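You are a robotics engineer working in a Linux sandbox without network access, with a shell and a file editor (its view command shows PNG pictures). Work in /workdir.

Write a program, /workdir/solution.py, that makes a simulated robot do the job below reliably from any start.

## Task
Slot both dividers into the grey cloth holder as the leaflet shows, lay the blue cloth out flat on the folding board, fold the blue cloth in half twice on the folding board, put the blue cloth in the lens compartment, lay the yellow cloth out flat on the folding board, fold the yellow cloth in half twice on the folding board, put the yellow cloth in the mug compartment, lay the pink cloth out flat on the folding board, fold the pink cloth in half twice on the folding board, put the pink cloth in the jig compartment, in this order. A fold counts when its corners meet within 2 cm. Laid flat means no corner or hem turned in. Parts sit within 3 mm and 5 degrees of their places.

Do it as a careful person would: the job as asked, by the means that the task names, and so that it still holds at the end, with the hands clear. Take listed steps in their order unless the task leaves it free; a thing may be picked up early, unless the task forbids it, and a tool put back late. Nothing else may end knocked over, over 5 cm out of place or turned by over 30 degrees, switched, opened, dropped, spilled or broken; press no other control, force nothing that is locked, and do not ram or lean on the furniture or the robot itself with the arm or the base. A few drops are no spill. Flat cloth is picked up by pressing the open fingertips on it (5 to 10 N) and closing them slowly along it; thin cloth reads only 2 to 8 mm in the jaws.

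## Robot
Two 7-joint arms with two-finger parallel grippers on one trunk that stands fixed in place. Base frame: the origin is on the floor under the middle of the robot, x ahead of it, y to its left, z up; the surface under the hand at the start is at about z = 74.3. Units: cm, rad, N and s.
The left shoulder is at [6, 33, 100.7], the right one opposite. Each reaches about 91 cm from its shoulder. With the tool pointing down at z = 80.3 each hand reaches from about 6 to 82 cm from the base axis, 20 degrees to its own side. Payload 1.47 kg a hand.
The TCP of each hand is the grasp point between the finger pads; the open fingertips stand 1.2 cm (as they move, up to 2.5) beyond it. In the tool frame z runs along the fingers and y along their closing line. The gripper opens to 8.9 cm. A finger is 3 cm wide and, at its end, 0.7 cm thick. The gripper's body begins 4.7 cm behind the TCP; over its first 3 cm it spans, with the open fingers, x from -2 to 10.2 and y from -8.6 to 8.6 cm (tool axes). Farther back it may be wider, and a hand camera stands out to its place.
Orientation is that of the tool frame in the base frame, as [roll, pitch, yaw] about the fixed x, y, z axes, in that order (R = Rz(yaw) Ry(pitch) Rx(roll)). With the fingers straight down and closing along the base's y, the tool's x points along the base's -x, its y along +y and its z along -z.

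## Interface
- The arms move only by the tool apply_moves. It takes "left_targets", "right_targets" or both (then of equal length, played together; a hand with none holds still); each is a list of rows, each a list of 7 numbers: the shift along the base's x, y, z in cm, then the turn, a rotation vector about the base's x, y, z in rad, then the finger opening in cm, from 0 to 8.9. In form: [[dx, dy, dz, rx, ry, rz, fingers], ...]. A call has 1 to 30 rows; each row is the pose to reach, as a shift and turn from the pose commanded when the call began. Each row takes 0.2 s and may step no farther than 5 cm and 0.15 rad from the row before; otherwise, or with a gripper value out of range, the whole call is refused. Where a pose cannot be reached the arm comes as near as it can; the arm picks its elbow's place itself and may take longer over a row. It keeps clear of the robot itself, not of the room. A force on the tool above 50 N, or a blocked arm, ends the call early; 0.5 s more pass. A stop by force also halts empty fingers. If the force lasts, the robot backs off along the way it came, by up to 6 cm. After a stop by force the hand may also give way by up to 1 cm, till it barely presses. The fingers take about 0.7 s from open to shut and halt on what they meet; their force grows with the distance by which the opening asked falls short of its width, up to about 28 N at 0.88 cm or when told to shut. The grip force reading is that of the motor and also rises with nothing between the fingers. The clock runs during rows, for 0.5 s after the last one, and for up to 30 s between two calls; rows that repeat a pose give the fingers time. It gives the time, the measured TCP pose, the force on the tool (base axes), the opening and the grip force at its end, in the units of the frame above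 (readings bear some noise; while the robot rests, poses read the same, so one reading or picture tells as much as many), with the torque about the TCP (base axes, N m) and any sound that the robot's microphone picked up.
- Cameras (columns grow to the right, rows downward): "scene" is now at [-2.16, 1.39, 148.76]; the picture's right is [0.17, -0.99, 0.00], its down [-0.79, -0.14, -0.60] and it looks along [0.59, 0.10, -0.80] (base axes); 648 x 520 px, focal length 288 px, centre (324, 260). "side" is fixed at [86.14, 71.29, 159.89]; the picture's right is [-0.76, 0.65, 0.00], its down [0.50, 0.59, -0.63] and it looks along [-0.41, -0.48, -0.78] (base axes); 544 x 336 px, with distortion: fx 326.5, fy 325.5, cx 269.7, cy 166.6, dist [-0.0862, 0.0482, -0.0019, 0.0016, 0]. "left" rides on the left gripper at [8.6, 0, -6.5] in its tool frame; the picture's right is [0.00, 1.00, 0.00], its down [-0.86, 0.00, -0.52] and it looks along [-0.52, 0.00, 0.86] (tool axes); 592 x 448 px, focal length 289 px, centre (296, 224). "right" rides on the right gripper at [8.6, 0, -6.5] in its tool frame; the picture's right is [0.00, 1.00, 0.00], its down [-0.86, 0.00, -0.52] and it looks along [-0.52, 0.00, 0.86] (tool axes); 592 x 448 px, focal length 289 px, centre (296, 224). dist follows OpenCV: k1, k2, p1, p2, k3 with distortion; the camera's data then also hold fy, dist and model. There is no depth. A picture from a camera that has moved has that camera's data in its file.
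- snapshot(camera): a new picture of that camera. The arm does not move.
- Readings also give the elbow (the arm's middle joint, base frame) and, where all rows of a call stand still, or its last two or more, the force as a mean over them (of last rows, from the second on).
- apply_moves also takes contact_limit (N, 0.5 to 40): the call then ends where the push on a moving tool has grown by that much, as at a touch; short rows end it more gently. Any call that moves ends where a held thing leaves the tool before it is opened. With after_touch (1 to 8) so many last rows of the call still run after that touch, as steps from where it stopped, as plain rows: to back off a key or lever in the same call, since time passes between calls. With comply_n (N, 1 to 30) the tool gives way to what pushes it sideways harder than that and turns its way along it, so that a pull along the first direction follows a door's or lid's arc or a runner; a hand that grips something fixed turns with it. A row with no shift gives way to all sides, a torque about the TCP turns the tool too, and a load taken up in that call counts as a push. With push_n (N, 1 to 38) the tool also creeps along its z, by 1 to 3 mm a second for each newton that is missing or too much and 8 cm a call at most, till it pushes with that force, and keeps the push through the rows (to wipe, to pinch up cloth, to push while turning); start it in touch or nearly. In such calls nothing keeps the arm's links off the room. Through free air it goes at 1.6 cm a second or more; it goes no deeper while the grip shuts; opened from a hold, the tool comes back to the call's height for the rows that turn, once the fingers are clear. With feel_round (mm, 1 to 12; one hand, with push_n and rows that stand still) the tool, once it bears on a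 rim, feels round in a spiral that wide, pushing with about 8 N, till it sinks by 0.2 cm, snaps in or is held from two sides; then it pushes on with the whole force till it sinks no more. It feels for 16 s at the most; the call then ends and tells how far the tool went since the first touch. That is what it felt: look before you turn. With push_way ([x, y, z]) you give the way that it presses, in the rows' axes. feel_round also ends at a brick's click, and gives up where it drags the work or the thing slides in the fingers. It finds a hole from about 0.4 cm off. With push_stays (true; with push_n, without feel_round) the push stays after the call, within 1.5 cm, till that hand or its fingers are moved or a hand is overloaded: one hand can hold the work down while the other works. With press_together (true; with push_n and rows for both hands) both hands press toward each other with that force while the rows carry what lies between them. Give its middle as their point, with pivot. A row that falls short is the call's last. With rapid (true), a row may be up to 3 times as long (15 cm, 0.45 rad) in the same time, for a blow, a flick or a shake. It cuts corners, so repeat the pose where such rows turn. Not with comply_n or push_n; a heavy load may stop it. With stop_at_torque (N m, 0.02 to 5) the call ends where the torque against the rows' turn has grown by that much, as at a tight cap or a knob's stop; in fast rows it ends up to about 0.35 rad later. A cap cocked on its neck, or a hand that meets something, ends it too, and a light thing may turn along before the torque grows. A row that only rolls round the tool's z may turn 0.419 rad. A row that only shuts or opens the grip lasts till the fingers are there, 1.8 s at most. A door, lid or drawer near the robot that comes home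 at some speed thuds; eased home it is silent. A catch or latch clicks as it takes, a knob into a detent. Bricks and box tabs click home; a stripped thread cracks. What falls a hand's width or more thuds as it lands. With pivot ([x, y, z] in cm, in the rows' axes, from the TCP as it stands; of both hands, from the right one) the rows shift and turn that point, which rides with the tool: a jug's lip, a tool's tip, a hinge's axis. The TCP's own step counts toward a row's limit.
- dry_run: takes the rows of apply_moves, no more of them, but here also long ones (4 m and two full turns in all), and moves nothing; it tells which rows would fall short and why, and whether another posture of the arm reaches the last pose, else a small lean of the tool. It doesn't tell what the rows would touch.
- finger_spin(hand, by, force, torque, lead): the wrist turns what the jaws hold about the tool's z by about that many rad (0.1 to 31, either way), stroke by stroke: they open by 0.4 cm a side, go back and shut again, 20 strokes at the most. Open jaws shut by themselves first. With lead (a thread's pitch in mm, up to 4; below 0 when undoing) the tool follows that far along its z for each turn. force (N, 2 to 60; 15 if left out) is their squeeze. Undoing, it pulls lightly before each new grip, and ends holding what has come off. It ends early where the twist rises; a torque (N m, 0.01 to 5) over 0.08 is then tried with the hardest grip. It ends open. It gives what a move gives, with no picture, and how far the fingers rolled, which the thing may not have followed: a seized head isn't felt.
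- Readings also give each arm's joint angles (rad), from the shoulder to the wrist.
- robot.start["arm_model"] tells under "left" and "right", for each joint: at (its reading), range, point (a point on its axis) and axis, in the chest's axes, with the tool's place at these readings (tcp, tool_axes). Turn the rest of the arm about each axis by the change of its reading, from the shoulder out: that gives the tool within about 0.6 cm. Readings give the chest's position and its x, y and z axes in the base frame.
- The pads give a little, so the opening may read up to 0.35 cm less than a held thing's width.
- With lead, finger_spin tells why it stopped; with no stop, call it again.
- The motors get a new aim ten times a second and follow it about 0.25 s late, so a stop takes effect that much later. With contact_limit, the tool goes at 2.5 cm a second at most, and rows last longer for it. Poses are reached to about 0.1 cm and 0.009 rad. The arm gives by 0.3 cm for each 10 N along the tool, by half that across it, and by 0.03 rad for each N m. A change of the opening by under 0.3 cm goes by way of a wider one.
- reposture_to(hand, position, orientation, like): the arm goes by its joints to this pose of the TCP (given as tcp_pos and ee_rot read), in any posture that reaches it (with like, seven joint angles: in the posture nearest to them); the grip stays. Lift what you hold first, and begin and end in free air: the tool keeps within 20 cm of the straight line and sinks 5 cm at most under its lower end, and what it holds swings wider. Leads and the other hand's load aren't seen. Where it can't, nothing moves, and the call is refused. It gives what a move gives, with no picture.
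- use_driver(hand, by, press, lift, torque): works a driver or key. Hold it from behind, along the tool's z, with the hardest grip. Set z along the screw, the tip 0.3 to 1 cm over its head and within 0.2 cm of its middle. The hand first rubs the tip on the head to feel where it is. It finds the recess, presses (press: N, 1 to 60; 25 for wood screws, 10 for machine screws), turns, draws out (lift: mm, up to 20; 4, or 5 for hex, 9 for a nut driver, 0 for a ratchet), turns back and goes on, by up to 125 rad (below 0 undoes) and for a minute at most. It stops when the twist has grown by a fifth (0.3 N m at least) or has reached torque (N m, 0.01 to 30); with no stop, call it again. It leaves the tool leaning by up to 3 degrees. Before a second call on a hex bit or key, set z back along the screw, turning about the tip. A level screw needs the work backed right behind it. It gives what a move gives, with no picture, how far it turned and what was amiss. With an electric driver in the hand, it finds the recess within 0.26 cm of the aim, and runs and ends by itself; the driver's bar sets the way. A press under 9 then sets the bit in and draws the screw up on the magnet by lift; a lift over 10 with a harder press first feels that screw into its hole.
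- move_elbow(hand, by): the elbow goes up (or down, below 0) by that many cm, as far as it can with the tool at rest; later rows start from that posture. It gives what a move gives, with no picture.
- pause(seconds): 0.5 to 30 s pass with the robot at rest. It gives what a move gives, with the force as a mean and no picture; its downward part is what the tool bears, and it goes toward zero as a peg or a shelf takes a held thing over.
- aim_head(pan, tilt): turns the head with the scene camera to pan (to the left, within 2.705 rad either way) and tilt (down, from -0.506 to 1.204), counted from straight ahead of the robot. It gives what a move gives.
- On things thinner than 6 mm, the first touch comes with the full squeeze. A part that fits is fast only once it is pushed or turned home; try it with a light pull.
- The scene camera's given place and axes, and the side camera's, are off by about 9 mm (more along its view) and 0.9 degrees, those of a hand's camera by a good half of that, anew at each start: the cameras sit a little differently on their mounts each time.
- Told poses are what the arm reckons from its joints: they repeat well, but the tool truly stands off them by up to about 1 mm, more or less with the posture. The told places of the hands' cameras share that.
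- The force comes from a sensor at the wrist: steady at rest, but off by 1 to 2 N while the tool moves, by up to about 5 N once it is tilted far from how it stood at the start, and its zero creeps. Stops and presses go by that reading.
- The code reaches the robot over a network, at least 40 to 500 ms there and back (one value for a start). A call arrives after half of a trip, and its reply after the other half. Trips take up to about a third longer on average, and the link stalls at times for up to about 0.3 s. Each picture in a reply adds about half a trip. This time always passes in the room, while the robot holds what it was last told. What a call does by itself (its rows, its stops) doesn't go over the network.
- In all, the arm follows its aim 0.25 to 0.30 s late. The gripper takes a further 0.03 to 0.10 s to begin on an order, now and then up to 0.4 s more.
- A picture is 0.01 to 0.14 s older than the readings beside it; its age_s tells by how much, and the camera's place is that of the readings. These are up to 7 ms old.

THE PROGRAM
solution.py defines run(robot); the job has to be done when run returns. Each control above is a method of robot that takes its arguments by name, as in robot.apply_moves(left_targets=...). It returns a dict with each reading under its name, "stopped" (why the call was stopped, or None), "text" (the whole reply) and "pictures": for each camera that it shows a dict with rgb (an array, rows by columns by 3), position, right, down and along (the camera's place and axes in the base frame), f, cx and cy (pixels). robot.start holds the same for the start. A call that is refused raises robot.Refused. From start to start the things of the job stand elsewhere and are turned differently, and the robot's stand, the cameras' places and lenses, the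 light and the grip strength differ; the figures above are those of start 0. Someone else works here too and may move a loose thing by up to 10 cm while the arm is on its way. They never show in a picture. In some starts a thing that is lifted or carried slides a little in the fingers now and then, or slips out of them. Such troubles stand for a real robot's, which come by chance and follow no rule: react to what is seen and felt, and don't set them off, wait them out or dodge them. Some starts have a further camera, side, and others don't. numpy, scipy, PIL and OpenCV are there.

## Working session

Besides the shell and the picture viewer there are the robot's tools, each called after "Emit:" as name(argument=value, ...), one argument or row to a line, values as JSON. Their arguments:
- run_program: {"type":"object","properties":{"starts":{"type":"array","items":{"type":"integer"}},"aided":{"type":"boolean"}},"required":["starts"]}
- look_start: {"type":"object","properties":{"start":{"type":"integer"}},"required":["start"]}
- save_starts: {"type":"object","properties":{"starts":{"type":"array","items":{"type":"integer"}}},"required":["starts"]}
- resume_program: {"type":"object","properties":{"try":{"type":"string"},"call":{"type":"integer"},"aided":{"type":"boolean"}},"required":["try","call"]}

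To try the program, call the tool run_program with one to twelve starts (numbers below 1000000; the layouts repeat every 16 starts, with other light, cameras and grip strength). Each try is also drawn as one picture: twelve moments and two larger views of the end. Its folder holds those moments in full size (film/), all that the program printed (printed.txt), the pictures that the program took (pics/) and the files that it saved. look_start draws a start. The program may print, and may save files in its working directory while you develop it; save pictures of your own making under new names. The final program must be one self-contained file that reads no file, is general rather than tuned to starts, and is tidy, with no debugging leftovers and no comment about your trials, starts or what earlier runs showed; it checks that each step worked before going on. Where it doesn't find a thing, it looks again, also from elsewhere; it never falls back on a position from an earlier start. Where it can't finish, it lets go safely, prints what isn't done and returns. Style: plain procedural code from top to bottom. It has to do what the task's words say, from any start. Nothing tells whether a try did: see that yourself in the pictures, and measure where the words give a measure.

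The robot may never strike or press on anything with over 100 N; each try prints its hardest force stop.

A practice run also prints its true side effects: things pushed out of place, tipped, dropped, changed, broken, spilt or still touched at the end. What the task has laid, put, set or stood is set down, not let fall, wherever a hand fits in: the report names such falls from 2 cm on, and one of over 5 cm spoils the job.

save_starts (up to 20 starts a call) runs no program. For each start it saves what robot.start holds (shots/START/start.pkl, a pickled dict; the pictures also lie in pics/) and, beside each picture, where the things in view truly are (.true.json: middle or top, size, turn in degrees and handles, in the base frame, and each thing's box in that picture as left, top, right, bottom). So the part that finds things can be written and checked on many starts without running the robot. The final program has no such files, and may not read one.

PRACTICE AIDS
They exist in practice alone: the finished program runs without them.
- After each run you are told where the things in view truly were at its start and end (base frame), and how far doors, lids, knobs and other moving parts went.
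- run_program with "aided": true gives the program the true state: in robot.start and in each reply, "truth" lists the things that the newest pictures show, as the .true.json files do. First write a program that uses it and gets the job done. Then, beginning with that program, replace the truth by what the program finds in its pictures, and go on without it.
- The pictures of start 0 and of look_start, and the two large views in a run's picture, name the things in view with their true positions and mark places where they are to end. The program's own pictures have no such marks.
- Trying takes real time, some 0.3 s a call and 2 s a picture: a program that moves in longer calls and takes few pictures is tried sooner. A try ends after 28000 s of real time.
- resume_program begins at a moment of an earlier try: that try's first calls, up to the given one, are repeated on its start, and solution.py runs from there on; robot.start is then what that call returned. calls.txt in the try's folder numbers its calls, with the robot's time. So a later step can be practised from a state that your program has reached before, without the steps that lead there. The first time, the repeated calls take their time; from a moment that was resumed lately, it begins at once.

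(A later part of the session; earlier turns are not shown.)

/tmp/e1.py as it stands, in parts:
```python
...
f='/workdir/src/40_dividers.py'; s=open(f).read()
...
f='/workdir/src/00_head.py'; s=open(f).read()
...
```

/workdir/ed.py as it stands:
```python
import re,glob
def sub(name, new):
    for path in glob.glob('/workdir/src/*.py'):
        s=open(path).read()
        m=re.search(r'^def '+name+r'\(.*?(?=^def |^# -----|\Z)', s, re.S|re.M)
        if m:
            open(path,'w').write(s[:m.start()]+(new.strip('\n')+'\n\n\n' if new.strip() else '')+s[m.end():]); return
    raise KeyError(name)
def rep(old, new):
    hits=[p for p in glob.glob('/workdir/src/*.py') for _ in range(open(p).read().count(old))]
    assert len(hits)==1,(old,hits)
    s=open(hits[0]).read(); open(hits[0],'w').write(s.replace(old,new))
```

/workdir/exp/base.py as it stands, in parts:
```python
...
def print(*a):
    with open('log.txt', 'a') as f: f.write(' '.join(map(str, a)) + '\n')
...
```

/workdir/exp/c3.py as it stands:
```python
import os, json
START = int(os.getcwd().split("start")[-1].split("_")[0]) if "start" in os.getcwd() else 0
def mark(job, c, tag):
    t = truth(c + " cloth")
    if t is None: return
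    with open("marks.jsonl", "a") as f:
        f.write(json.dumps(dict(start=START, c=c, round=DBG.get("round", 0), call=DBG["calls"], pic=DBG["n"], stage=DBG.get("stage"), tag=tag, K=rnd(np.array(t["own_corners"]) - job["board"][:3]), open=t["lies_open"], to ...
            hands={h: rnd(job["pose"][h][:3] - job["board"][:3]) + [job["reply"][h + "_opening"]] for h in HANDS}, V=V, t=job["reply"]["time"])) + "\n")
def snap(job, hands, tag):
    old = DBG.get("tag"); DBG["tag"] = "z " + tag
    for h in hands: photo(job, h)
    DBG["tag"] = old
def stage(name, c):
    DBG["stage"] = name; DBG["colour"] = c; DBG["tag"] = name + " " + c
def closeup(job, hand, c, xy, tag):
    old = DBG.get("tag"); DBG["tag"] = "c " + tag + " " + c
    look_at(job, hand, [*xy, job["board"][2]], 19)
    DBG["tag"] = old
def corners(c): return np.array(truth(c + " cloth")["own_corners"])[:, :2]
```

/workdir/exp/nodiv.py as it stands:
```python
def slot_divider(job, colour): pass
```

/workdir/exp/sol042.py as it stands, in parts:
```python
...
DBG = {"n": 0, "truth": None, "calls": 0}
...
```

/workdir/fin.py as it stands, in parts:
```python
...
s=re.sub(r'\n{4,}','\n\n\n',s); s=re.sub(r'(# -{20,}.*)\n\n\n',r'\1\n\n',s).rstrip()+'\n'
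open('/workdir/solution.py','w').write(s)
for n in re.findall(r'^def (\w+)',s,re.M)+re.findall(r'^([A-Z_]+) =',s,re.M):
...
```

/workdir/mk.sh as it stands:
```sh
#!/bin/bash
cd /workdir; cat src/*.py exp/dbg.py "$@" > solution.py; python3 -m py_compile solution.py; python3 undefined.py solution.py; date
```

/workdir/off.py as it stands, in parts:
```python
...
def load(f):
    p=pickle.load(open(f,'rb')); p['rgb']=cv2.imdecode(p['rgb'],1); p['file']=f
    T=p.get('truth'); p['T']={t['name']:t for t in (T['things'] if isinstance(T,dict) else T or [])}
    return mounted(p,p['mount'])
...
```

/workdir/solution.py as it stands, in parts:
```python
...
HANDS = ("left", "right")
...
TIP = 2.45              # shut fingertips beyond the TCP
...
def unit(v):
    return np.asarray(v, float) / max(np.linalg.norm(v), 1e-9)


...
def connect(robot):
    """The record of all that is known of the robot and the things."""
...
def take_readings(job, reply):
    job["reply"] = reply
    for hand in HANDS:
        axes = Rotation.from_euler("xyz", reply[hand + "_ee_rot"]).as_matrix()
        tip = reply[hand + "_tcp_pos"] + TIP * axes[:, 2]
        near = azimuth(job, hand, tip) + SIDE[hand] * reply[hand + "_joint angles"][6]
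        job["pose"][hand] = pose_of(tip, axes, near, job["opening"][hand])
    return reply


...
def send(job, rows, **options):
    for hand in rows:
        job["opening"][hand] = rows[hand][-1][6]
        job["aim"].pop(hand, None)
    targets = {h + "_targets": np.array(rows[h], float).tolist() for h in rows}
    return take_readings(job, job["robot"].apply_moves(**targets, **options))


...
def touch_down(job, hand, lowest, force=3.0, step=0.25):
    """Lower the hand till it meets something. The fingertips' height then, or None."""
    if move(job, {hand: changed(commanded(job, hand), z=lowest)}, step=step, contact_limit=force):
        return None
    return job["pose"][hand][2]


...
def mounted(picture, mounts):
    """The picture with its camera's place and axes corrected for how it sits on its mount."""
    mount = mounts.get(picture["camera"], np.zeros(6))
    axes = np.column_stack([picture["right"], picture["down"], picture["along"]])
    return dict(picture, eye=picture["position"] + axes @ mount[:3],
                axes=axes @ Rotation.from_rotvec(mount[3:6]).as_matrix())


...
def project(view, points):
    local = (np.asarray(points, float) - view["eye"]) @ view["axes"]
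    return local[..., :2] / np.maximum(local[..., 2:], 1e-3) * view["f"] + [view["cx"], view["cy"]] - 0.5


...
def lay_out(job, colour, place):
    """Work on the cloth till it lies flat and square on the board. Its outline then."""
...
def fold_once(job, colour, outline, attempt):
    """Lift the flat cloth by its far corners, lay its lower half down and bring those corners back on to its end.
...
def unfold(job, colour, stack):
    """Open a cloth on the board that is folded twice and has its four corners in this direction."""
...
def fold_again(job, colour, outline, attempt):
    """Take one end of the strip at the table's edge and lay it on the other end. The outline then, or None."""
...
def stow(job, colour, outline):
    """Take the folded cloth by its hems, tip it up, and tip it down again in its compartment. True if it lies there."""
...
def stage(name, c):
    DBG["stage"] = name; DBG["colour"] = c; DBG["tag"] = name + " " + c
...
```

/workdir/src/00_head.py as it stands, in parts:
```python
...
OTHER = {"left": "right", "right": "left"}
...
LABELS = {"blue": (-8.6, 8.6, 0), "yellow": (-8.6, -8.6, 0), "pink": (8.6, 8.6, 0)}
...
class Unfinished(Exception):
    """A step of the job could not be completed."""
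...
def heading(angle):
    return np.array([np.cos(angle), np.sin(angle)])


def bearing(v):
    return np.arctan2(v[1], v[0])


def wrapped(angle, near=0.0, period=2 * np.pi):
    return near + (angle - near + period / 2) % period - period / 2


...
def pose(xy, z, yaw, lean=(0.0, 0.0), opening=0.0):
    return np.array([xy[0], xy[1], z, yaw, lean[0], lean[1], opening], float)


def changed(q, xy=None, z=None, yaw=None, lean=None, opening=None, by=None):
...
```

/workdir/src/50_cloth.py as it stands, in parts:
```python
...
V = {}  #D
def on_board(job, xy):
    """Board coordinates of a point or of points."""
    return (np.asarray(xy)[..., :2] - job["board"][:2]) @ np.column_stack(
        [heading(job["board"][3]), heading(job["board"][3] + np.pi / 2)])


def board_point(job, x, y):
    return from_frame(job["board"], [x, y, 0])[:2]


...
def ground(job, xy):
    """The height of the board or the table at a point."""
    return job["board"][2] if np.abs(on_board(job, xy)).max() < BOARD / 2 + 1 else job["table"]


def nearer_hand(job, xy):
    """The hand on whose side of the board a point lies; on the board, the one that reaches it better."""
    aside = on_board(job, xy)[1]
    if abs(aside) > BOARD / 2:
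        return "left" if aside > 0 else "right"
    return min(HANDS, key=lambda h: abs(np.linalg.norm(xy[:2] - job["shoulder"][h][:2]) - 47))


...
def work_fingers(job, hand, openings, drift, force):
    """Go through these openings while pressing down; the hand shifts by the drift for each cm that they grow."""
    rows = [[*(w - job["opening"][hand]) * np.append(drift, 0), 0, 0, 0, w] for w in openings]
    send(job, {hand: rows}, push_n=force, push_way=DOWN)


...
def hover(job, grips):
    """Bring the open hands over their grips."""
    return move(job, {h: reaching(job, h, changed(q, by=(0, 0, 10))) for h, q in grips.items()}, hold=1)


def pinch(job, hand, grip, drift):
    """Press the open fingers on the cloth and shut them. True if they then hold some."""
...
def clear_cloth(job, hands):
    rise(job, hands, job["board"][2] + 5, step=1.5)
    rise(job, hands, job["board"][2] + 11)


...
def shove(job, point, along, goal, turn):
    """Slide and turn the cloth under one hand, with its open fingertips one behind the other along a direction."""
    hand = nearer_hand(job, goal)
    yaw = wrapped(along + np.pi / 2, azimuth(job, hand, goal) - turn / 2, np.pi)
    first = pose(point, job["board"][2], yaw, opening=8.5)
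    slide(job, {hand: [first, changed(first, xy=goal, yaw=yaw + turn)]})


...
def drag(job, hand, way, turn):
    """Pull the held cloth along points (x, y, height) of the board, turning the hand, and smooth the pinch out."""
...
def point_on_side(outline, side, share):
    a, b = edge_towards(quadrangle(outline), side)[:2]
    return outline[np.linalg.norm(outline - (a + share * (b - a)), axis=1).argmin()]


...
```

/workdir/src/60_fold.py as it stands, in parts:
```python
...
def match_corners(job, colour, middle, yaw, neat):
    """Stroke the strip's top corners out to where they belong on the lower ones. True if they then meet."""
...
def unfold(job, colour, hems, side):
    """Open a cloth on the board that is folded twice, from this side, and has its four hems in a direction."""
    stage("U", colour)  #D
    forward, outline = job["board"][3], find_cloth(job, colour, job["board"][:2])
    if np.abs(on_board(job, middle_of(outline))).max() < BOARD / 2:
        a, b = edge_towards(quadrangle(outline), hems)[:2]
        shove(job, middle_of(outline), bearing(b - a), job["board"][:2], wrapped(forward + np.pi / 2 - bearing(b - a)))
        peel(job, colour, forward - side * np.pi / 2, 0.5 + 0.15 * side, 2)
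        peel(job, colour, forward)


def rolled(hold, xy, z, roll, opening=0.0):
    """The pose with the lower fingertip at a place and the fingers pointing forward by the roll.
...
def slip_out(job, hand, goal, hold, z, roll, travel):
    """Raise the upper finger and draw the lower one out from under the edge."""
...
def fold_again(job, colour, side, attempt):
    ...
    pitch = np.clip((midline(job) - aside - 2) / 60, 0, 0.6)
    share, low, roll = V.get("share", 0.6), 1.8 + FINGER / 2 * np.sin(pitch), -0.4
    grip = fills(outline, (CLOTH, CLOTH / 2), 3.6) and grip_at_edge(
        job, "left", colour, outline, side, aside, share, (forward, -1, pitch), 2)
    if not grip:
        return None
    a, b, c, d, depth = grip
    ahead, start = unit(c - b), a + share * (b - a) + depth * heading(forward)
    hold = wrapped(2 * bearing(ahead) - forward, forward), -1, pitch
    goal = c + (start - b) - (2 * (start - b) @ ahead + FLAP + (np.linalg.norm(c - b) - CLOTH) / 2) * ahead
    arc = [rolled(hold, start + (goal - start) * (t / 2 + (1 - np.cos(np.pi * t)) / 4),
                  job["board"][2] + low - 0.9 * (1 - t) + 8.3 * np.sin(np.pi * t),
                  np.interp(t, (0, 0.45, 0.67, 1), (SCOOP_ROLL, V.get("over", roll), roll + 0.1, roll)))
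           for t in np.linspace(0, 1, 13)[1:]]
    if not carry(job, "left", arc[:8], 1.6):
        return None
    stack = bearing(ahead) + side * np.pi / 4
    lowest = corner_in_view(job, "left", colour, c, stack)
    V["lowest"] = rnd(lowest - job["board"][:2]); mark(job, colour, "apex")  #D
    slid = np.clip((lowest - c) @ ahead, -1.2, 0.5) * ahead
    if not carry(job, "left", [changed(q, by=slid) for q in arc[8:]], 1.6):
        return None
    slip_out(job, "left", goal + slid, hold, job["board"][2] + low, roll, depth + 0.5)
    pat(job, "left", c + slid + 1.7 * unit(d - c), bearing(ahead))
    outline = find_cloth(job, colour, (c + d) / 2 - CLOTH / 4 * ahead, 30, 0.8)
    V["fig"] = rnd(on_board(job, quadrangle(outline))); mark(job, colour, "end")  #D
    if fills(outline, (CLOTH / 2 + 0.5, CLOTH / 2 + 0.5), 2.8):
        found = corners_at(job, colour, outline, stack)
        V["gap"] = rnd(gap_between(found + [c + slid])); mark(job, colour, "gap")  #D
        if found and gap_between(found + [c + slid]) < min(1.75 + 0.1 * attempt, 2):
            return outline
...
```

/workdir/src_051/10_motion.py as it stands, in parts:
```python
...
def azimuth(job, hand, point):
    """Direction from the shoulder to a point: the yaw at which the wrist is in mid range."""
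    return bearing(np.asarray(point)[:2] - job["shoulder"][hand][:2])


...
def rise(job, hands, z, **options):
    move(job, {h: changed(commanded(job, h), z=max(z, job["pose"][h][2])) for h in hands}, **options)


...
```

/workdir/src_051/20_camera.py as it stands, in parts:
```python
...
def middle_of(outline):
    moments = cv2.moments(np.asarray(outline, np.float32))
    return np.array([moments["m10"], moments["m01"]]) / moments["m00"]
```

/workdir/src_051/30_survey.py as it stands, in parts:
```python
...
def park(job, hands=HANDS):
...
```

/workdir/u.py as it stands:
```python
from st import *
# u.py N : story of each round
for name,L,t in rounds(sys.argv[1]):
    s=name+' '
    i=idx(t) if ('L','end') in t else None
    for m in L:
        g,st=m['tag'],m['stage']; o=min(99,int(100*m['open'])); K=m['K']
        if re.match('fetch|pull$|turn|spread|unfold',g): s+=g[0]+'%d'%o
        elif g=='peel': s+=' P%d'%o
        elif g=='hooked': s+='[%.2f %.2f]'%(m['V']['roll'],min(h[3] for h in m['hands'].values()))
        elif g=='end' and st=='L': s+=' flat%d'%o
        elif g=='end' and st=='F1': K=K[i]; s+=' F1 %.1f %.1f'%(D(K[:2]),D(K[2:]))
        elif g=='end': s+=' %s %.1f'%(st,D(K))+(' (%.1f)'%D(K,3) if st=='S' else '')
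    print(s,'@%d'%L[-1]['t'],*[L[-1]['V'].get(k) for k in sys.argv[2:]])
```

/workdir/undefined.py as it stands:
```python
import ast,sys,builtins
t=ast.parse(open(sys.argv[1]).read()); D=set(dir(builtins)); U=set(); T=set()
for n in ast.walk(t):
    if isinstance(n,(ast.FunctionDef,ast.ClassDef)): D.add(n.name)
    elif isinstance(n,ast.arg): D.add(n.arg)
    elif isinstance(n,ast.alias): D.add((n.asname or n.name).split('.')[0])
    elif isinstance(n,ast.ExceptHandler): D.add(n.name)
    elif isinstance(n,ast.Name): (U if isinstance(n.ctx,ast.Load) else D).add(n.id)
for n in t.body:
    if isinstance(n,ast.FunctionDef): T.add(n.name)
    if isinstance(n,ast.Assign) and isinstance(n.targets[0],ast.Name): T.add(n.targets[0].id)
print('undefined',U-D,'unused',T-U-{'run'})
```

```bash
cd /workdir && diff src_051/60_fold.py src/60_fold.py | grep '^<' | head -150
```

```text
< def lower_hem(job, colour):
<     """The middle and yaw of the hem that lies ahead of the hands, or None if it is curled or askew."""
<     left, right = (corner_in_view(job, h, colour, board_point(job, 7, SIDE[h] * CLOTH / 2), forward + SIDE[h] * np.pi / 4)
<                    for h in HANDS)
<     V.update(seen_left=rnd(left - job["board"][:2]), seen_right=rnd(right - job["board"][:2])); mark(job, colour, "servo" if job["pose"]["left"][2] > 79 else "servo2")  #D
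<     slack, yaw = max(CLOTH - np.linalg.norm(left - right), 0), wrapped(bearing(left - right) - np.pi / 2, forward)
<     return ((left + right) / 2, yaw) if slack < 2.2 and abs(yaw - forward) < 0.14 else None
<     Gives the outline of the strip, or None if the fold did not come out well."""
<     hem = lower_hem(job, colour)
<     steer_hem(job, *hem, apart, [(0, INSET + 1.5, 2.8, 1.5), (0, INSET + 0.3, 1.7, 0.7)])
<     middle, yaw = lower_hem(job, colour) or hem
<     lay_hem(job, middle - INSET * heading(yaw) + CREEP * outer_side("left", yaw), yaw, apart, 0.35, 3)
<     outline = find_cloth(job, colour, job["board"][:2], 38, 0.4)
<     V["fig"] = rnd(on_board(job, quadrangle(outline))); mark(job, colour, "end")  #D
<     if fills(outline, (CLOTH, CLOTH / 2), 3.2):
<         stacks = [corners_at(job, colour, outline, forward + SIDE[h] * np.pi / 4) for h in HANDS]
<         if all(gap_between(found) < 2.1 and np.ptp(on_board(job, found)[:, 0]) < 1.3 for found in stacks):
<             return outline
< def unfold(job, colour, stack):
<     """Open a cloth on the board that is folded twice and has its four corners in this direction."""
<         a, b = edge_towards(quadrangle(outline), stack - np.pi / 4)[:2]
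<         peel(job, colour, forward + np.pi / 2, 0.35)
< def grip_at_edge(job, hand, colour, outline, aside, share, hold, layers):
<     """Turn the cloth's right side to the robot, slide it out over the table's edge and grip it at a share of its length.
<     a, b, c, d = edge_towards(quadrangle(outline), job["board"][3] - np.pi / 2)
<     left, right = np.linalg.norm(a - d), np.linalg.norm(b - c)
<         outward = bearing(a + b - c - d) if lengthwise else bearing(c - d) - np.pi / 2
<         if abs(turn) > 0.05 * layers or np.any(np.abs(on_board(job, goal) - on_board(job, point)) > (0.35, 1.5)):
<         outline = find_cloth(job, colour, goal + (left / 2 - inside) * heading(job["board"][3]), 42, 0.2 * layers)
<         a, b, c, d = edge_towards(quadrangle(outline), job["board"][3] + np.pi)
<         if max(abs(np.linalg.norm(a - d) - left), abs(np.linalg.norm(b - c) - right)) > 3.5:
<         a, b = d + left * unit(a - d), c + right * unit(b - c)
< def fold_again(job, colour, outline, attempt):
<     """Take one end of the strip at the table's edge and lay it on the other end. The outline then, or None."""
<     forward, ahead = job["board"][3], heading(job["board"][3])
<     hold = forward, -1, np.clip((midline(job) - aside - 2) / 60, 0, 0.6)
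<     share, low, roll = 0.55, 1.8 + FINGER / 2 * np.sin(hold[2]), -0.4
<     grip = grip_at_edge(job, "left", colour, outline, aside, share, hold, 2)
<     if grip is None:
<     point = a + share * (b - a)
<     start = point + depth * ahead
<     spare = np.linalg.norm(c - b) - CLOTH
<     goal = c + (point - b) - (depth + FLAP + spare / 2 + 1.5 * (point - b) @ ahead) * ahead
<                   job["board"][2] + low - 0.9 * (1 - t) + 8.3 * np.sin(np.pi * t), SCOOP_ROLL + t * (roll - SCOOP_ROLL))
<     if not carry(job, "left", arc[:6], 1.6):
<     lowest = corner_in_view(job, "left", colour, c, forward - np.pi / 4)
<     if not carry(job, "left", [changed(q, by=slid) for q in arc[6:]], 1.6):
<     pat(job, "left", c + slid + 1.7 * unit(d - c), forward)
<         found = corners_at(job, colour, outline, forward - np.pi / 4)
<         V["gap"] = rnd(gap_between(found + [lowest])); mark(job, colour, "gap")  #D
<         if found and gap_between(found + [lowest]) < min(1.65 + 0.1 * attempt, 2):
<     unfold(job, colour, forward - np.pi / 4)
< def stow(job, colour, outline):
<     grip = grip_at_edge(job, "right", colour, outline, aside, share, hold, 4)
<     ahead, left = heading(hold[0]), heading(hold[0] + np.pi / 2)
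<     goal = centre + (depth - 5.3) * ahead - 3.4 * left
<     pat(job, "right", centre - 6.2 * ahead - 5.0 * left, hold[0] + np.pi)
<     stack = hold[0] - 3 * np.pi / 4
<             and gap_between(corners_at(job, colour, outline, stack)) < 1.95):
<     lift_out(job, point_on_side(outline, bearing(left), 0.5) - 2.8 * left, bearing(left))
<     unfold(job, colour, stack)
```

```bash
cd /workdir && python3 u.py 51 | grep P
```

```text
176b0 f47t54s56s43t50s50t75s78t69s68t96s98 flat98 F1 1.9 2.2 P52[0.10 0.23] @885
178y0 f32f35 P57[0.02 0.44]s30s35t35s38 P45[0.10 0.80]s28t40s42t76t89t86p88t98s96 flat97 F1 0.6 1.5 F2 1.7 P27[0.10 0.96] P47[0.10 0.16] @1594
179b0 f50s87 flat99 F1 1.6 0.8 P54[0.02 0.47] @465
181b0 f44s77 flat99 F1 0.7 0.9 F2 2.6 P28[0.10 0.89] P52[0.04 0.24] @572
182b0 f50t76s91 flat99 F1 1.8 1.9 F2 2.1 P28[0.10 0.32] P34[0.10 0.72] @548
182b1 t38s38s28t28s28 P28[0.10 0.80]t20s21s21t44s49s93t94s94s95t96s96s96t95s96 flat97 @1656
183y0 f34s61s70 flat97 F1 0.6 1.2 F2 3.1 P27[0.10 0.35] P50[0.07 0.24] @1112
183y1 s73 flat98 F1 0.5 1.9 F2 1.6 S 2.2 (2.3)u27 P25[0.10 0.32] P45[0.10 0.73] @1599
186y0 f33s59t66s67s92t94s94 flat97 F1 2.1 0.4 P51[0.10 0.23] @1081
186y1 s68t99 flat98 F1 1.3 2.3 P50[0.04 0.23] @1310
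186y2 s73t95s96 flat97 F1 0.8 1.3 P51 @1598
189b0 f52t76s88 flat99 F1 1.9 1.9 F2 2.5 P28[0.10 0.78] P32[0.10 0.15] @621
189b1 t46t50s51t63t65s67t97s96 flat97 F1 1.6 2.0 P53[0.10 0.33] @1135
189b2 s26s28t28s30 P28[0.10 0.67]s25s27 @1611
190y0 f32s73 flat98 F1 1.7 2.3 P51[0.10 0.19] @744
191y0 f33f40s59s65t63s67t80s81s83t82s83 flat98 F1 1.4 2.4 P50[0.04 0.64] @1298
191y1 s25t27s28s28 P28 @1596
```

```bash
cd /workdir && cat src/30_survey.py | head -80; cat marks.py; cat d19.py | head -40
```

```text
# ---------------------------------------------------------------- board and holder

def thin_lines(view):
    """Per pixel, how much brighter it is than a dark, grey ground close around it."""
    grey = cv2.GaussianBlur(view["rgb"].astype(np.float32).mean(axis=2), (0, 0), 0.7)
    ground = cv2.morphologyEx(grey, cv2.MORPH_OPEN, np.ones((7, 7)))
    return (grey - ground) / (ground + 10)


def find_board(view, z):
    """The folding board's frame, from its white grid, or None."""
    points = level_grid((5, -90), (100, 90), z, 4)
    lines, _ = resample(view, thin_lines(view), points)
    lines = cv2.GaussianBlur(np.minimum(lines, 0.12), (0, 0), 1.2)[::2, ::2]
    patch = level_grid((-20, -20), (20.1, 20.1), 0, 2)
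    best, frame = 0.7, None
    for yaw in np.radians(np.arange(-44, 46, 2)):
        local = np.abs(into_frame(np.array([0, 0, 0, yaw]), patch.reshape(-1, 3))[:, :2])
        off = np.minimum(local, np.abs(local - GRID)).min(axis=1)
        inside = local.max(axis=1) < GRID + 1
        pattern = np.exp(-(off / 0.6) ** 2) * inside
        pattern = (pattern - pattern[inside].mean()) * inside
        pattern = (pattern / pattern[pattern > 0].sum() / 0.04).reshape(patch.shape[:2])
        _, score, _, (i, j) = cv2.minMaxLoc(cv2.filter2D(lines, -1, pattern, borderType=cv2.BORDER_CONSTANT))
        if score > best:
            best, frame = score, np.append(points[2 * j, 2 * i], yaw)
    return frame


def board_crossings(view, frame):
    """The crossings of the board's white lines, as pairs of place on the board and pixel."""
    lines = thin_lines(view)
    across = np.arange(-0.9, 0.91, 0.03)
    along = np.concatenate([np.arange(-11.5, -1, 0.1), np.arange(1.1, 11.55, 0.1)])
    fitted = {}
    for axis, place in itertools.product((0, 1), (-GRID, 0, GRID)):
        local = np.zeros((len(along), len(across), 3))
        local[..., axis], local[..., 1 - axis] = np.meshgrid(place + across, along)
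        strip, seen = resample(view, lines, from_frame(frame, local.reshape(-1, 3)).reshape(local.shape))
        strip = gaussian_filter1d(strip.reshape(-1, 7, len(across)).mean(axis=1), 2, axis=1)
        good = seen.reshape(len(strip), -1).all(axis=1) & (strip.max(axis=1) - np.median(strip, axis=1) > 0.06)
        weight = np.maximum(strip - 0.6 * strip.max(axis=1, keepdims=True), 0) + 1e-9
        found, at = weight @ across / weight.sum(axis=1), along.reshape(-1, 7).mean(axis=1)
        for slack in (0.4, 0.15, 0.06, 0.06):
            if good.sum() < 17:
                break
            line = np.polyfit(at[good], found[good], 1)
            good &= np.abs(np.polyval(line, at) - found) < slack
        else:
            fitted[axis, place] = line + [0, place]
    pairs = []
    for x, y in itertools.product((-GRID, 0, GRID), repeat=2):
        if (0, x) in fitted and (1, y) in fitted:
            (a, b), (c, d) = fitted[0, x], fitted[1, y]
            crossing = np.append(np.linalg.solve([[1, -a], [-c, 1]], [b, d]), 0)
            pairs.append(((x, y, 0), project(view, from_frame(frame, crossing))))
    return pairs


def find_labels(view, z):
    """The middles of the coloured labels on the holder's floor that this view shows whole."""
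    found = {}
    for colour in LABELS:
        for outline in patches(colourfulness(view, colour) > (0.42 if colour == "yellow" else 0.3), 60):
            if not in_picture(view, outline).all():
                continue
            hull = cv2.convexHull(on_level(view, outline, z)[:, :2].astype(np.float32))
            short, long = sorted(cv2.minAreaRect(hull)[1])
            if abs(short - 4) < 0.9 and abs(long - 10) < 1 and cv2.contourArea(hull) > 0.85 * short * long:
                found[colour] = np.append(middle_of(hull), z)
    return found


def holder_frame(labels):
    """The holder's frame from two or three of its labels, or None if they do not fit it."""
    if len(labels) < 2:
        return None
    seen = np.array(list(labels.values()))
    own = np.array([LABELS[colour] for colour in labels])
    a, b = (own - own.mean(axis=0)) @ [1, 1j, 0], (seen - seen.mean(axis=0)) @ [1, 1j, 0]
import json,glob,sys,re,numpy as np
np.set_printoptions(precision=1,suppress=True,linewidth=220)
def trials(n):
    T={}
    for d in sorted(glob.glob(f'/workdir/runs/{int(n):03d}_*'),key=lambda d:int(re.findall(r'start(\d+)',d)[0])):
        try: L=[json.loads(l) for l in open(d+'/marks.jsonl')]
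        except FileNotFoundError: continue
        for m in L:
            m['K']=np.array(m['K']); T.setdefault((m['start'],m['c'][0]+str(m.get('round',''))),{})[m['stage'],m['tag']]=m
    return T
def order(t):
    """indices: bottom-left, top-left, top-right, bottom-right (after fold 1)"""
    m=t['L','end']; K=m['K']; h=m['hem']
    return [int(np.argmax(K[:,0]*sx+K[:,1]*sy)) for sx,sy in ((h,1),(-h,1),(-h,-1),(h,-1))]
def f(v): return ' '.join('%4.1f'%x for x in np.ravel(v))
from st import *
R=[]
for n in sys.argv[1].split(','):
  for name,L,t in rounds(n):
    if ('F2','end') not in t or ('F2','held') not in t or ('L','end') not in t: continue
    i=idx(t); K=lambda tag:t['F2',tag]['K'][i]; H=lambda tag:np.array(t['F2',tag]['hands']['left'])
    r,p,e,h=K('ready'),K('pinched'),K('end'),K('held'); k1=t['F1','end']['K'][i]; V=t['F2','ready']['V']; fig=np.array(V['fig'])
    R.append((np.linalg.norm((e[2]-e[3])[:2]),'%s %s L%2d m%d F1 %s | a %.1f b %.1f ready K3 %s K2-3 %s | pin K3 %s K2 %s | end K2-3 %s K3-0 %s D %.1f'%(n,name,int(name[:3])%16,V['misses'],f((k1[2]-k1[3])[:2]),-19-fig[0,0],-19-fig[1,0],f([-19-r[3,0],r[3,2]]),f(r[2]-r[3]),f((p[3]-H('pinched')[:3])[::2]),f((p[2]-H('pinched')[:3])[::2]),f((e[2]-e[3])[:2]),f((e[3]-e[0])[:2]),D(e))))
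for _,s in sorted(R): print(s)
```

```bash
cd /workdir && cat > /tmp/e.py <<'EOF'
import sys; sys.path.insert(0,'/workdir')
from ed import *
sub('peel','''
def peel(job, colour, side, layers=1, share=0.5):
    """Open a fold: make room, hook the upper layers at a share of one side and turn them back across the cloth."""
    outline = find_cloth(job, colour, job["board"][:2])
    mark(job, colour, "peel")  #D
    middle, way = middle_of(outline), heading(side - job["board"][3])
    end = -12.5 * way
    shift = (board_point(job, *-end) - point_on_side(outline, side, share)) @ heading(side)
    shove(job, middle, side + np.pi / 2, board_point(job, *(on_board(job, middle) @ way + shift) * way), 0)
    hand = nearer_hand(job, job["board"])
    for aside, thickest in ((0, 0.3 * layers), (0.17, 0.3 * layers), (-0.17, 2)):
        outline = find_cloth(job, colour, job["board"][:2])
        if hook(job, hand, point_on_side(outline, side, share + aside), side + np.pi, thickest):
            start = on_board(job, job["pose"][hand])
            height = np.linalg.norm(end - start) / 3
            course = (0.02, 2), (0.3, height), (0.6, height), (1, 1.3)
            drag(job, hand, [(*start + t * (end - start), z) for t, z in course], 0)
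            return
''')
sub('hook','''
def hook(job, hand, point, inward, thickest):
    """Pin the cloth with one finger and sweep the other in over its edge, lower each time.

    True once it catches something that is no thicker than this."""
    xy = point + 1.4 * heading(inward)
    grip = pose(xy, ground(job, xy), wrapped(inward + np.pi / 2, azimuth(job, hand, xy), np.pi), opening=5.6)
    park(job, [OTHER[hand]])
    hover(job, {hand: grip})
    for roll in (0.14, 0.1, 0.07, 0.045, 0.02, 0, -0.03):
        if pinch(job, hand, changed(grip, lean=-roll * heading(inward)), -heading(inward) / 2):
            V["roll"] = roll; mark(job, DBG["colour"], "hooked")  #D
            if job["reply"][hand + "_opening"] < thickest:
                return True
            work_fingers(job, hand, np.arange(1, 5.7, 0.4), -heading(inward) / 2, 4)
            break
        rise(job, [hand], grip[2] + 3)
    clear_cloth(job, [hand])
    return False
''')
rep("peel(job, colour, forward - side * np.pi / 2, 0.5 + 0.15 * side, 2)","peel(job, colour, forward - side * np.pi / 2, 2, 0.5 + 0.15 * side)")
rep('''    hold = wrapped(2 * bearing(ahead) - forward, forward), -1, pitch
''','''    twist = 2 * wrapped(bearing(ahead) - forward)
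''')
rep('''    arc = [rolled(hold, start + (goal - start) * (t / 2 + (1 - np.cos(np.pi * t)) / 4),''','''    arc = [rolled((forward + t * twist, -1, pitch), start + (goal - start) * (t / 2 + (1 - np.cos(np.pi * t)) / 4),''')
rep('''slip_out(job, "left", goal + slid, hold, job''','''slip_out(job, "left", goal + slid, (forward + twist, -1, pitch), job''')
EOF
python3 /tmp/e.py
cat > exp/e27.py <<'EOF'
END = 1500
def variants(job, colour, n):
    k = START + n + list(LABELS).index(colour)
    V.update(share=(0.58, 0.64)[k % 2], over=(-0.4, -0.65)[k // 2 % 2], wipe=(2.0, 3.5)[(k // 4 + k) % 2])
_find_cloth = find_cloth
def find_cloth(job, *a):
    if job["reply"]["time"] > END: raise Unfinished("time")
    return _find_cloth(job, *a)
EOF
./mk.sh exp/c3.py exp/e27.py exp/nodiv.py; ls *.py; cat fake.py 2>/dev/null | head -50
```

```text
undefined set() unused {'closeup', 'traced', 'layout', '_photo'}
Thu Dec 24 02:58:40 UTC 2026
af.py
all.py
ap.py
cc.py
cg.py
colstat.py
d1.py
d10.py
d11.py
d12.py
d13.py
d14.py
d15.py
d16.py
d17.py
d18.py
d19.py
d2.py
d3.py
d4.py
d40.py
d40b.py
d5.py
d6.py
d7.py
d8.py
d9.py
ed.py
f1.py
f1m.py
f2.py
fe.py
fin.py
first.py
flat.py
flat2.py
gl.py
hg.py
kn.py
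lc.py
lg.py
lk.py
looks.py
m39.py
marks.py
mk.py
mont.py
off.py
pics.py
pid.py
pp.py
res.py
s36.py
s38.py
s40.py
seq.py
shape.py
sl.py
solution.py
st.py
stages.py
t1.py
t10.py
t11.py
t12.py
t13.py
t14.py
t15.py
t2.py
t3.py
t4.py
t5.py
t6.py
t7.py
t8.py
t9.py
t_cal.py
t_cal2.py
u.py
undefined.py
zo.py
zoom.py
zs.py
zs1.py
zz.py
```

```bash
cd /workdir && cat off.py; sed -n 80,216p src/30_survey.py; ls shots | head -20
```

```text
"""offline helpers: loads src/*.py into this namespace"""
import glob,pickle,os,sys,re
exec(''.join(open(f).read() for f in sorted(glob.glob('/workdir/src/*.py'))))
from mont import mont
np.set_printoptions(precision=2,suppress=True,linewidth=200)
def load(f):
    p=pickle.load(open(f,'rb')); p['rgb']=cv2.imdecode(p['rgb'],1); p['file']=f
    T=p.get('truth'); p['T']={t['name']:t for t in (T['things'] if isinstance(T,dict) else T or [])}
    return mounted(p,p['mount'])
def loadall(d): return [load(f) for f in sorted(glob.glob(d+'/p[0-9]*.pkl'))]
def runs(n): return sorted(glob.glob(f'/workdir/runs/{int(n):03d}_*'),key=lambda d:int(re.findall(r'start(\d+)',d)[0]))
def up(im):
    """level grid image (x cols, y rows) -> robot's view (x up, y left), BGR"""
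    im=im.swapaxes(0,1)[::-1,::-1]
    return np.ascontiguousarray(im[...,::-1]) if im.ndim==3 else cv2.cvtColor(np.ascontiguousarray(im),cv2.COLOR_GRAY2BGR)
def label(im,t,y=14): cv2.putText(im,str(t),(3,y),0,0.45,(0,0,0),3); cv2.putText(im,str(t),(3,y),0,0.45,(0,255,255),1); return im
def pic(p): return label(np.ascontiguousarray(p['rgb'][::-1,::-1,::-1] if p['camera']!='scene' else p['rgb'][...,::-1]),f"{p['file'][-17:-4]} {p['tag']}")
    a, b = (own - own.mean(axis=0)) @ [1, 1j, 0], (seen - seen.mean(axis=0)) @ [1, 1j, 0]
    frame = np.array([0, 0, 0, np.angle(np.vdot(a, b))])
    frame[:3] = (seen - from_frame(frame, own)).mean(axis=0)
    return frame if np.abs(seen - from_frame(frame, own)).max() < 1.0 else None


def calibrate(job, sightings):
    """Fit both hand cameras' mounts and the frames of board and holder to all sightings."""
    def unpack(x):
        mounts = {"left": x[:6], "right": x[6:12]}
        return mounts, {"board": np.insert(x[12:15], 2, job["board"][2]), "holder": x[15:19]}

    def misfit(x):
        mounts, frames = unpack(x)
        errors = [x[:12] / np.tile([0.6, 0.6, 0.6, 0.012, 0.012, 0.012], 2) * 1.5]
        for picture, thing, pairs in sightings:
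            own, pixels = map(np.array, zip(*pairs))
            errors.append((project(mounted(picture, mounts), from_frame(frames[thing], own)) - pixels).ravel())
        return np.concatenate(errors)

    first = np.concatenate([np.zeros(12), job["board"][[0, 1, 3]], job["holder"]])
    fit = least_squares(misfit, first, loss="soft_l1", x_scale="jac")
    job["mount"], frames = unpack(fit.x)
    job.update(frames)
    return np.median(np.abs(fit.fun[12:]))


def parked(job, hand):
    """A pose that leaves the board to the other hand and in view of the head."""
    place = from_frame(job["board"], [-3, 36 * SIDE[hand], 30])
    return pose(place, place[2], azimuth(job, hand, place), opening=WIDE)


def park(job, hands=HANDS):
    ways = {h: parked(job, h) for h in hands}
    ways = {h: q for h, q in ways.items() if np.linalg.norm((q - job["pose"][h])[:3]) > 2}
    if ways:
        move(job, ways)
    for hand in hands:
        untwist(job, hand)


def head_search(job, finder):
    """What the finder makes of the head's picture, turning the head if need be, or None."""
    found = finder(look(job, "scene"))
    if found is None:
        first = job["reply"]["head pan, tilt"]
        for pan in (0.45, -0.45, 0.9, -0.9):
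            job["robot"].aim_head(pan=first[0] + pan, tilt=first[1])
            found = finder(look(job, "scene"))
            if found is not None:
                break
        job["robot"].aim_head(pan=first[0], tilt=first[1])
    return found


def hand_search(job, finder, places):
    """What the finder makes of a close look at one of these places, or None."""
    for place in places:
        hand = min(HANDS, key=lambda h: np.linalg.norm(parked(job, h)[:3] - place))
        park(job, [OTHER[hand]])
        found = finder(look_at(job, hand, place, 46))
        if found is not None:
            return found
    return None


def locate_board(job):
    def finder(view):
        return find_board(view, WORK_LEVEL)

    for _ in range(3):
        job["board"] = head_search(job, finder)
        if job["board"] is not None:
            return
        move(job, {h: changed(job["pose"][h], by=(0, 15 * SIDE[h], 0)) for h in HANDS})
    raise Unfinished("the folding board is not to be seen")


def locate_holder(job):
    def finder(view):
        return holder_frame(find_labels(view, job["board"][2]))

    job["holder"] = head_search(job, finder)
    if job["holder"] is None:
        job["holder"] = hand_search(job, finder, from_frame(job["board"], [[0, y, 0] for y in (-35, -50, 35)]))
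    if job["holder"] is None:
        raise Unfinished("the cloth holder is not to be seen")


def views_round(job, hand, frame, height):
    """Looks at a place from both sides with the hand turned alike, and from above with it turned."""
    ahead = azimuth(job, hand, frame)
    for swing, aside in ((-1.3, 0), (0, -12), (0, 12), (1.3, 0)):
        target = frame[:3] + np.append(aside * heading(ahead + np.pi / 2), 0)
        yield look_at(job, hand, target, height, ahead + swing, -0.1 * heading(ahead + swing))


def front_edge(job, pictures):
    """Where the table ends in front of the board: the place along the board's x at which the brightness jumps."""
    local = level_grid((-28, -14), (-BOARD / 2 - 0.7, 14), -BOARD_THICK, 10)
    points = from_frame(job["board"], local.reshape(-1, 3)).reshape(local.shape)
    jumps = 0
    for picture in pictures:
        grey, seen = resample(mounted(picture, job["mount"]), picture["rgb"].astype(np.float32).mean(axis=2), points)
        jumps += (np.diff(grey, axis=1) * (seen[:, 1:] & seen[:, :-1])).sum(axis=0)
    return local[0, np.abs(gaussian_filter1d(jumps, 1)).argmax(), 0] + 0.05


def survey(job):
    """Find board and holder, feel the board's height and calibrate the hand cameras on them."""
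    locate_board(job)
    park(job)
    locate_holder(job)
    sightings = []
    job["level"] = {}
    for hand in HANDS:
        park(job, [OTHER[hand]])
        for view in views_round(job, hand, job["board"], 38):
            seen = find_board(view, job["board"][2])
            if seen is not None and np.linalg.norm(seen - job["board"]) < 7:
                job["board"] = seen
                sightings.append((view, "board", board_crossings(view, seen)))
        move(job, {hand: within_reach(job, hand, pose(job["board"], job["board"][2] + 3, job["pose"][hand][3] - 0.7))})
        touch_down(job, hand, job["board"][2] - 3, step=0.45)
        job["level"][hand] = job["pose"][hand][2]
        rise(job, [hand], job["level"][hand] + 15)
    for view in views_round(job, "right", job["holder"], 30):
        labels = find_labels(view, job["holder"][2])
        sightings.append((view, "holder", [(LABELS[c], project(view, labels[c])) for c in labels]))
    job["board"][2] = np.mean(list(job["level"].values()))
    job["table"] = job["board"][2] - BOARD_THICK
    if calibrate(job, [s for s in sightings if s[2]]) > 2:
        raise Unfinished("the views of board and holder do not agree")
    job["front"] = front_edge(job, [picture for picture, thing, _ in sightings if thing == "board"])


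0
1
10
11
12
13
14
15
16
17
18
19
2
20
21
22
23
24
25
26
```

```bash
cd /workdir && cat > fake.py <<'EOF'
"""smoke test of solution.py with a kinematic stub"""
import pickle,os,sys,traceback
os.makedirs('/tmp/fk_start0',exist_ok=True); os.chdir('/tmp/fk_start0'); os.system('rm -f /tmp/fk_start0/*')
exec(open('/workdir/solution.py').read())
class Fake:
    class Refused(Exception): pass
    def __init__(s):
        s.start=pickle.load(open('/workdir/shots/5/start.pkl','rb')); s.r={k:v for k,v in s.start.items() if k!='pictures'}; s.r.update(stopped=None,text=''); s.poly=None; s.held=.3
    def apply_moves(s,**k):
        s.r=dict(s.r,stopped=None); n=0
        for h in HANDS:
            rows=k.get(h+'_targets')
            if not rows: continue
            rows=np.array(rows); assert 1<=len(rows)<=30,len(rows); assert np.isfinite(rows).all(); assert n in(0,len(rows)); n=len(rows)
            d=np.diff(np.vstack([np.zeros(7),rows]),axis=0); m=3 if k.get('rapid') else 1
            assert np.linalg.norm(d[:,:3],axis=1).max()<5*m and 0<=rows[:,6].min() and rows[:,6].max()<=8.9
            R=Rotation.from_rotvec(rows[-1,3:6])*Rotation.from_euler('xyz',s.r[h+'_ee_rot']); p=np.array(s.r[h+'_tcp_pos'])+rows[-1,:3]
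            z=p[2]+TIP*R.as_matrix()[2,2]
            if k.get('contact_limit',9)<8 and z<74.5: p[2]+=74.5-z; s.r['stopped']='touch'
            s.r.update({h+'_tcp_pos':list(p),h+'_ee_rot':list(R.as_euler('xyz')),h+'_opening':max(rows[-1,6],s.held)})
        s.r['time']+=.2*n+.6
        return s.r
    def reposture_to(s,**k): return s.r
    def snapshot(s,camera):
        R=Rotation.from_euler('xyz',s.r[camera+'_ee_rot']).as_matrix()
        p=dict(position=np.array(s.r[camera+'_tcp_pos'])+R@[8.6,0,-6.5],right=R@[0,1,0],down=R@unit([-.86,0,-.52]),along=R@unit([-.52,0,.86]),f=289,cx=296,cy=224,camera=camera,rgb=np.full((448,592,3),60,np.uint8))
        v=mounted(p,{}); P=np.array(s.poly,float); P=np.concatenate([np.linspace(a,b,40) for a,b in zip(P,np.roll(P,-1,0))])
        px=np.clip(project(v,np.column_stack([P+[45,3.5],np.full(len(P),74.6)])),-3000,3000)
        cv2.fillPoly(p['rgb'],[px.round().astype(np.int32)],(60,110,200))
        return dict(s.r,pictures={camera:p})
rb=Fake(); job=connect(rb)
job.update(board=np.array([45,3.5,74.3,0]),holder=np.array([47.5,-33.5,74.4,0]),table=74.0,front=-19,slotted=2,others=[],level={h:74.3 for h in HANDS})
def box(a,b,c,d): return [(a,c),(b,c),(b,d),(a,d)]
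def T(name,poly,f):
    rb.poly=poly; t=rb.r['time']
    if 'stage' in globals(): stage('L','blue')
    try: r=f(find_cloth(job,'blue',job['board'][:2])); print(name,'ok',None if r is None else np.shape(r) or r,'%.0fs'%(rb.r['time']-t))
    except Unfinished as e: print(name,'unfinished',e)
    except Exception: print(name); traceback.print_exc()
    rb.r['time']=0
sq=box(-13,13,-13,13); strip=box(-5,8,-13,13)
T('lay',[(-13,-13),(13,-13),(13,8),(8,13),(-13,13)],lambda o:lay_out(job,'blue',job['board'][:2]))
T('F1',box(-13,8,-13,13),lambda o:fold_once(job,'blue',o,0))
for side in (1,-1):
    T('peel',strip,lambda o:peel(job,'blue',0.0))
    T('unfold',box(-6,7,-6,7),lambda o:unfold(job,'blue',1.57,side))
    _sh=shove
    def shove(*a): _sh(*a); rb.poly=NEXT
    NEXT=box(-20.9,5.1,-2,11); T('F2',strip,lambda o:fold_again(job,'blue',side,0))
    rb.held=.45; NEXT=box(-21.2,-8,-13,0); T('S',box(-6,7,-6,7),lambda o:stow(job,'blue',o,side)); rb.held=.3
    shove=_sh
_lc=layer_corners
def layer_corners(v,c,p,o): return [p[:2]-heading(o)*.8,p[:2]+heading(o)*.8]
T('match',strip,lambda o:match_corners(job,'blue',np.array([53,3.5]),0.0,'left'))
EOF
python3 fake.py
```

```text
lay unfinished time
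F1 ok 1 93s
peel ok None 135s
unfold ok None 196s
F2 ok None 359s
S ok False 323s
peel ok None 132s
unfold ok None 222s
F2 ok None 385s
S ok False 353s
match ok True 58s
```

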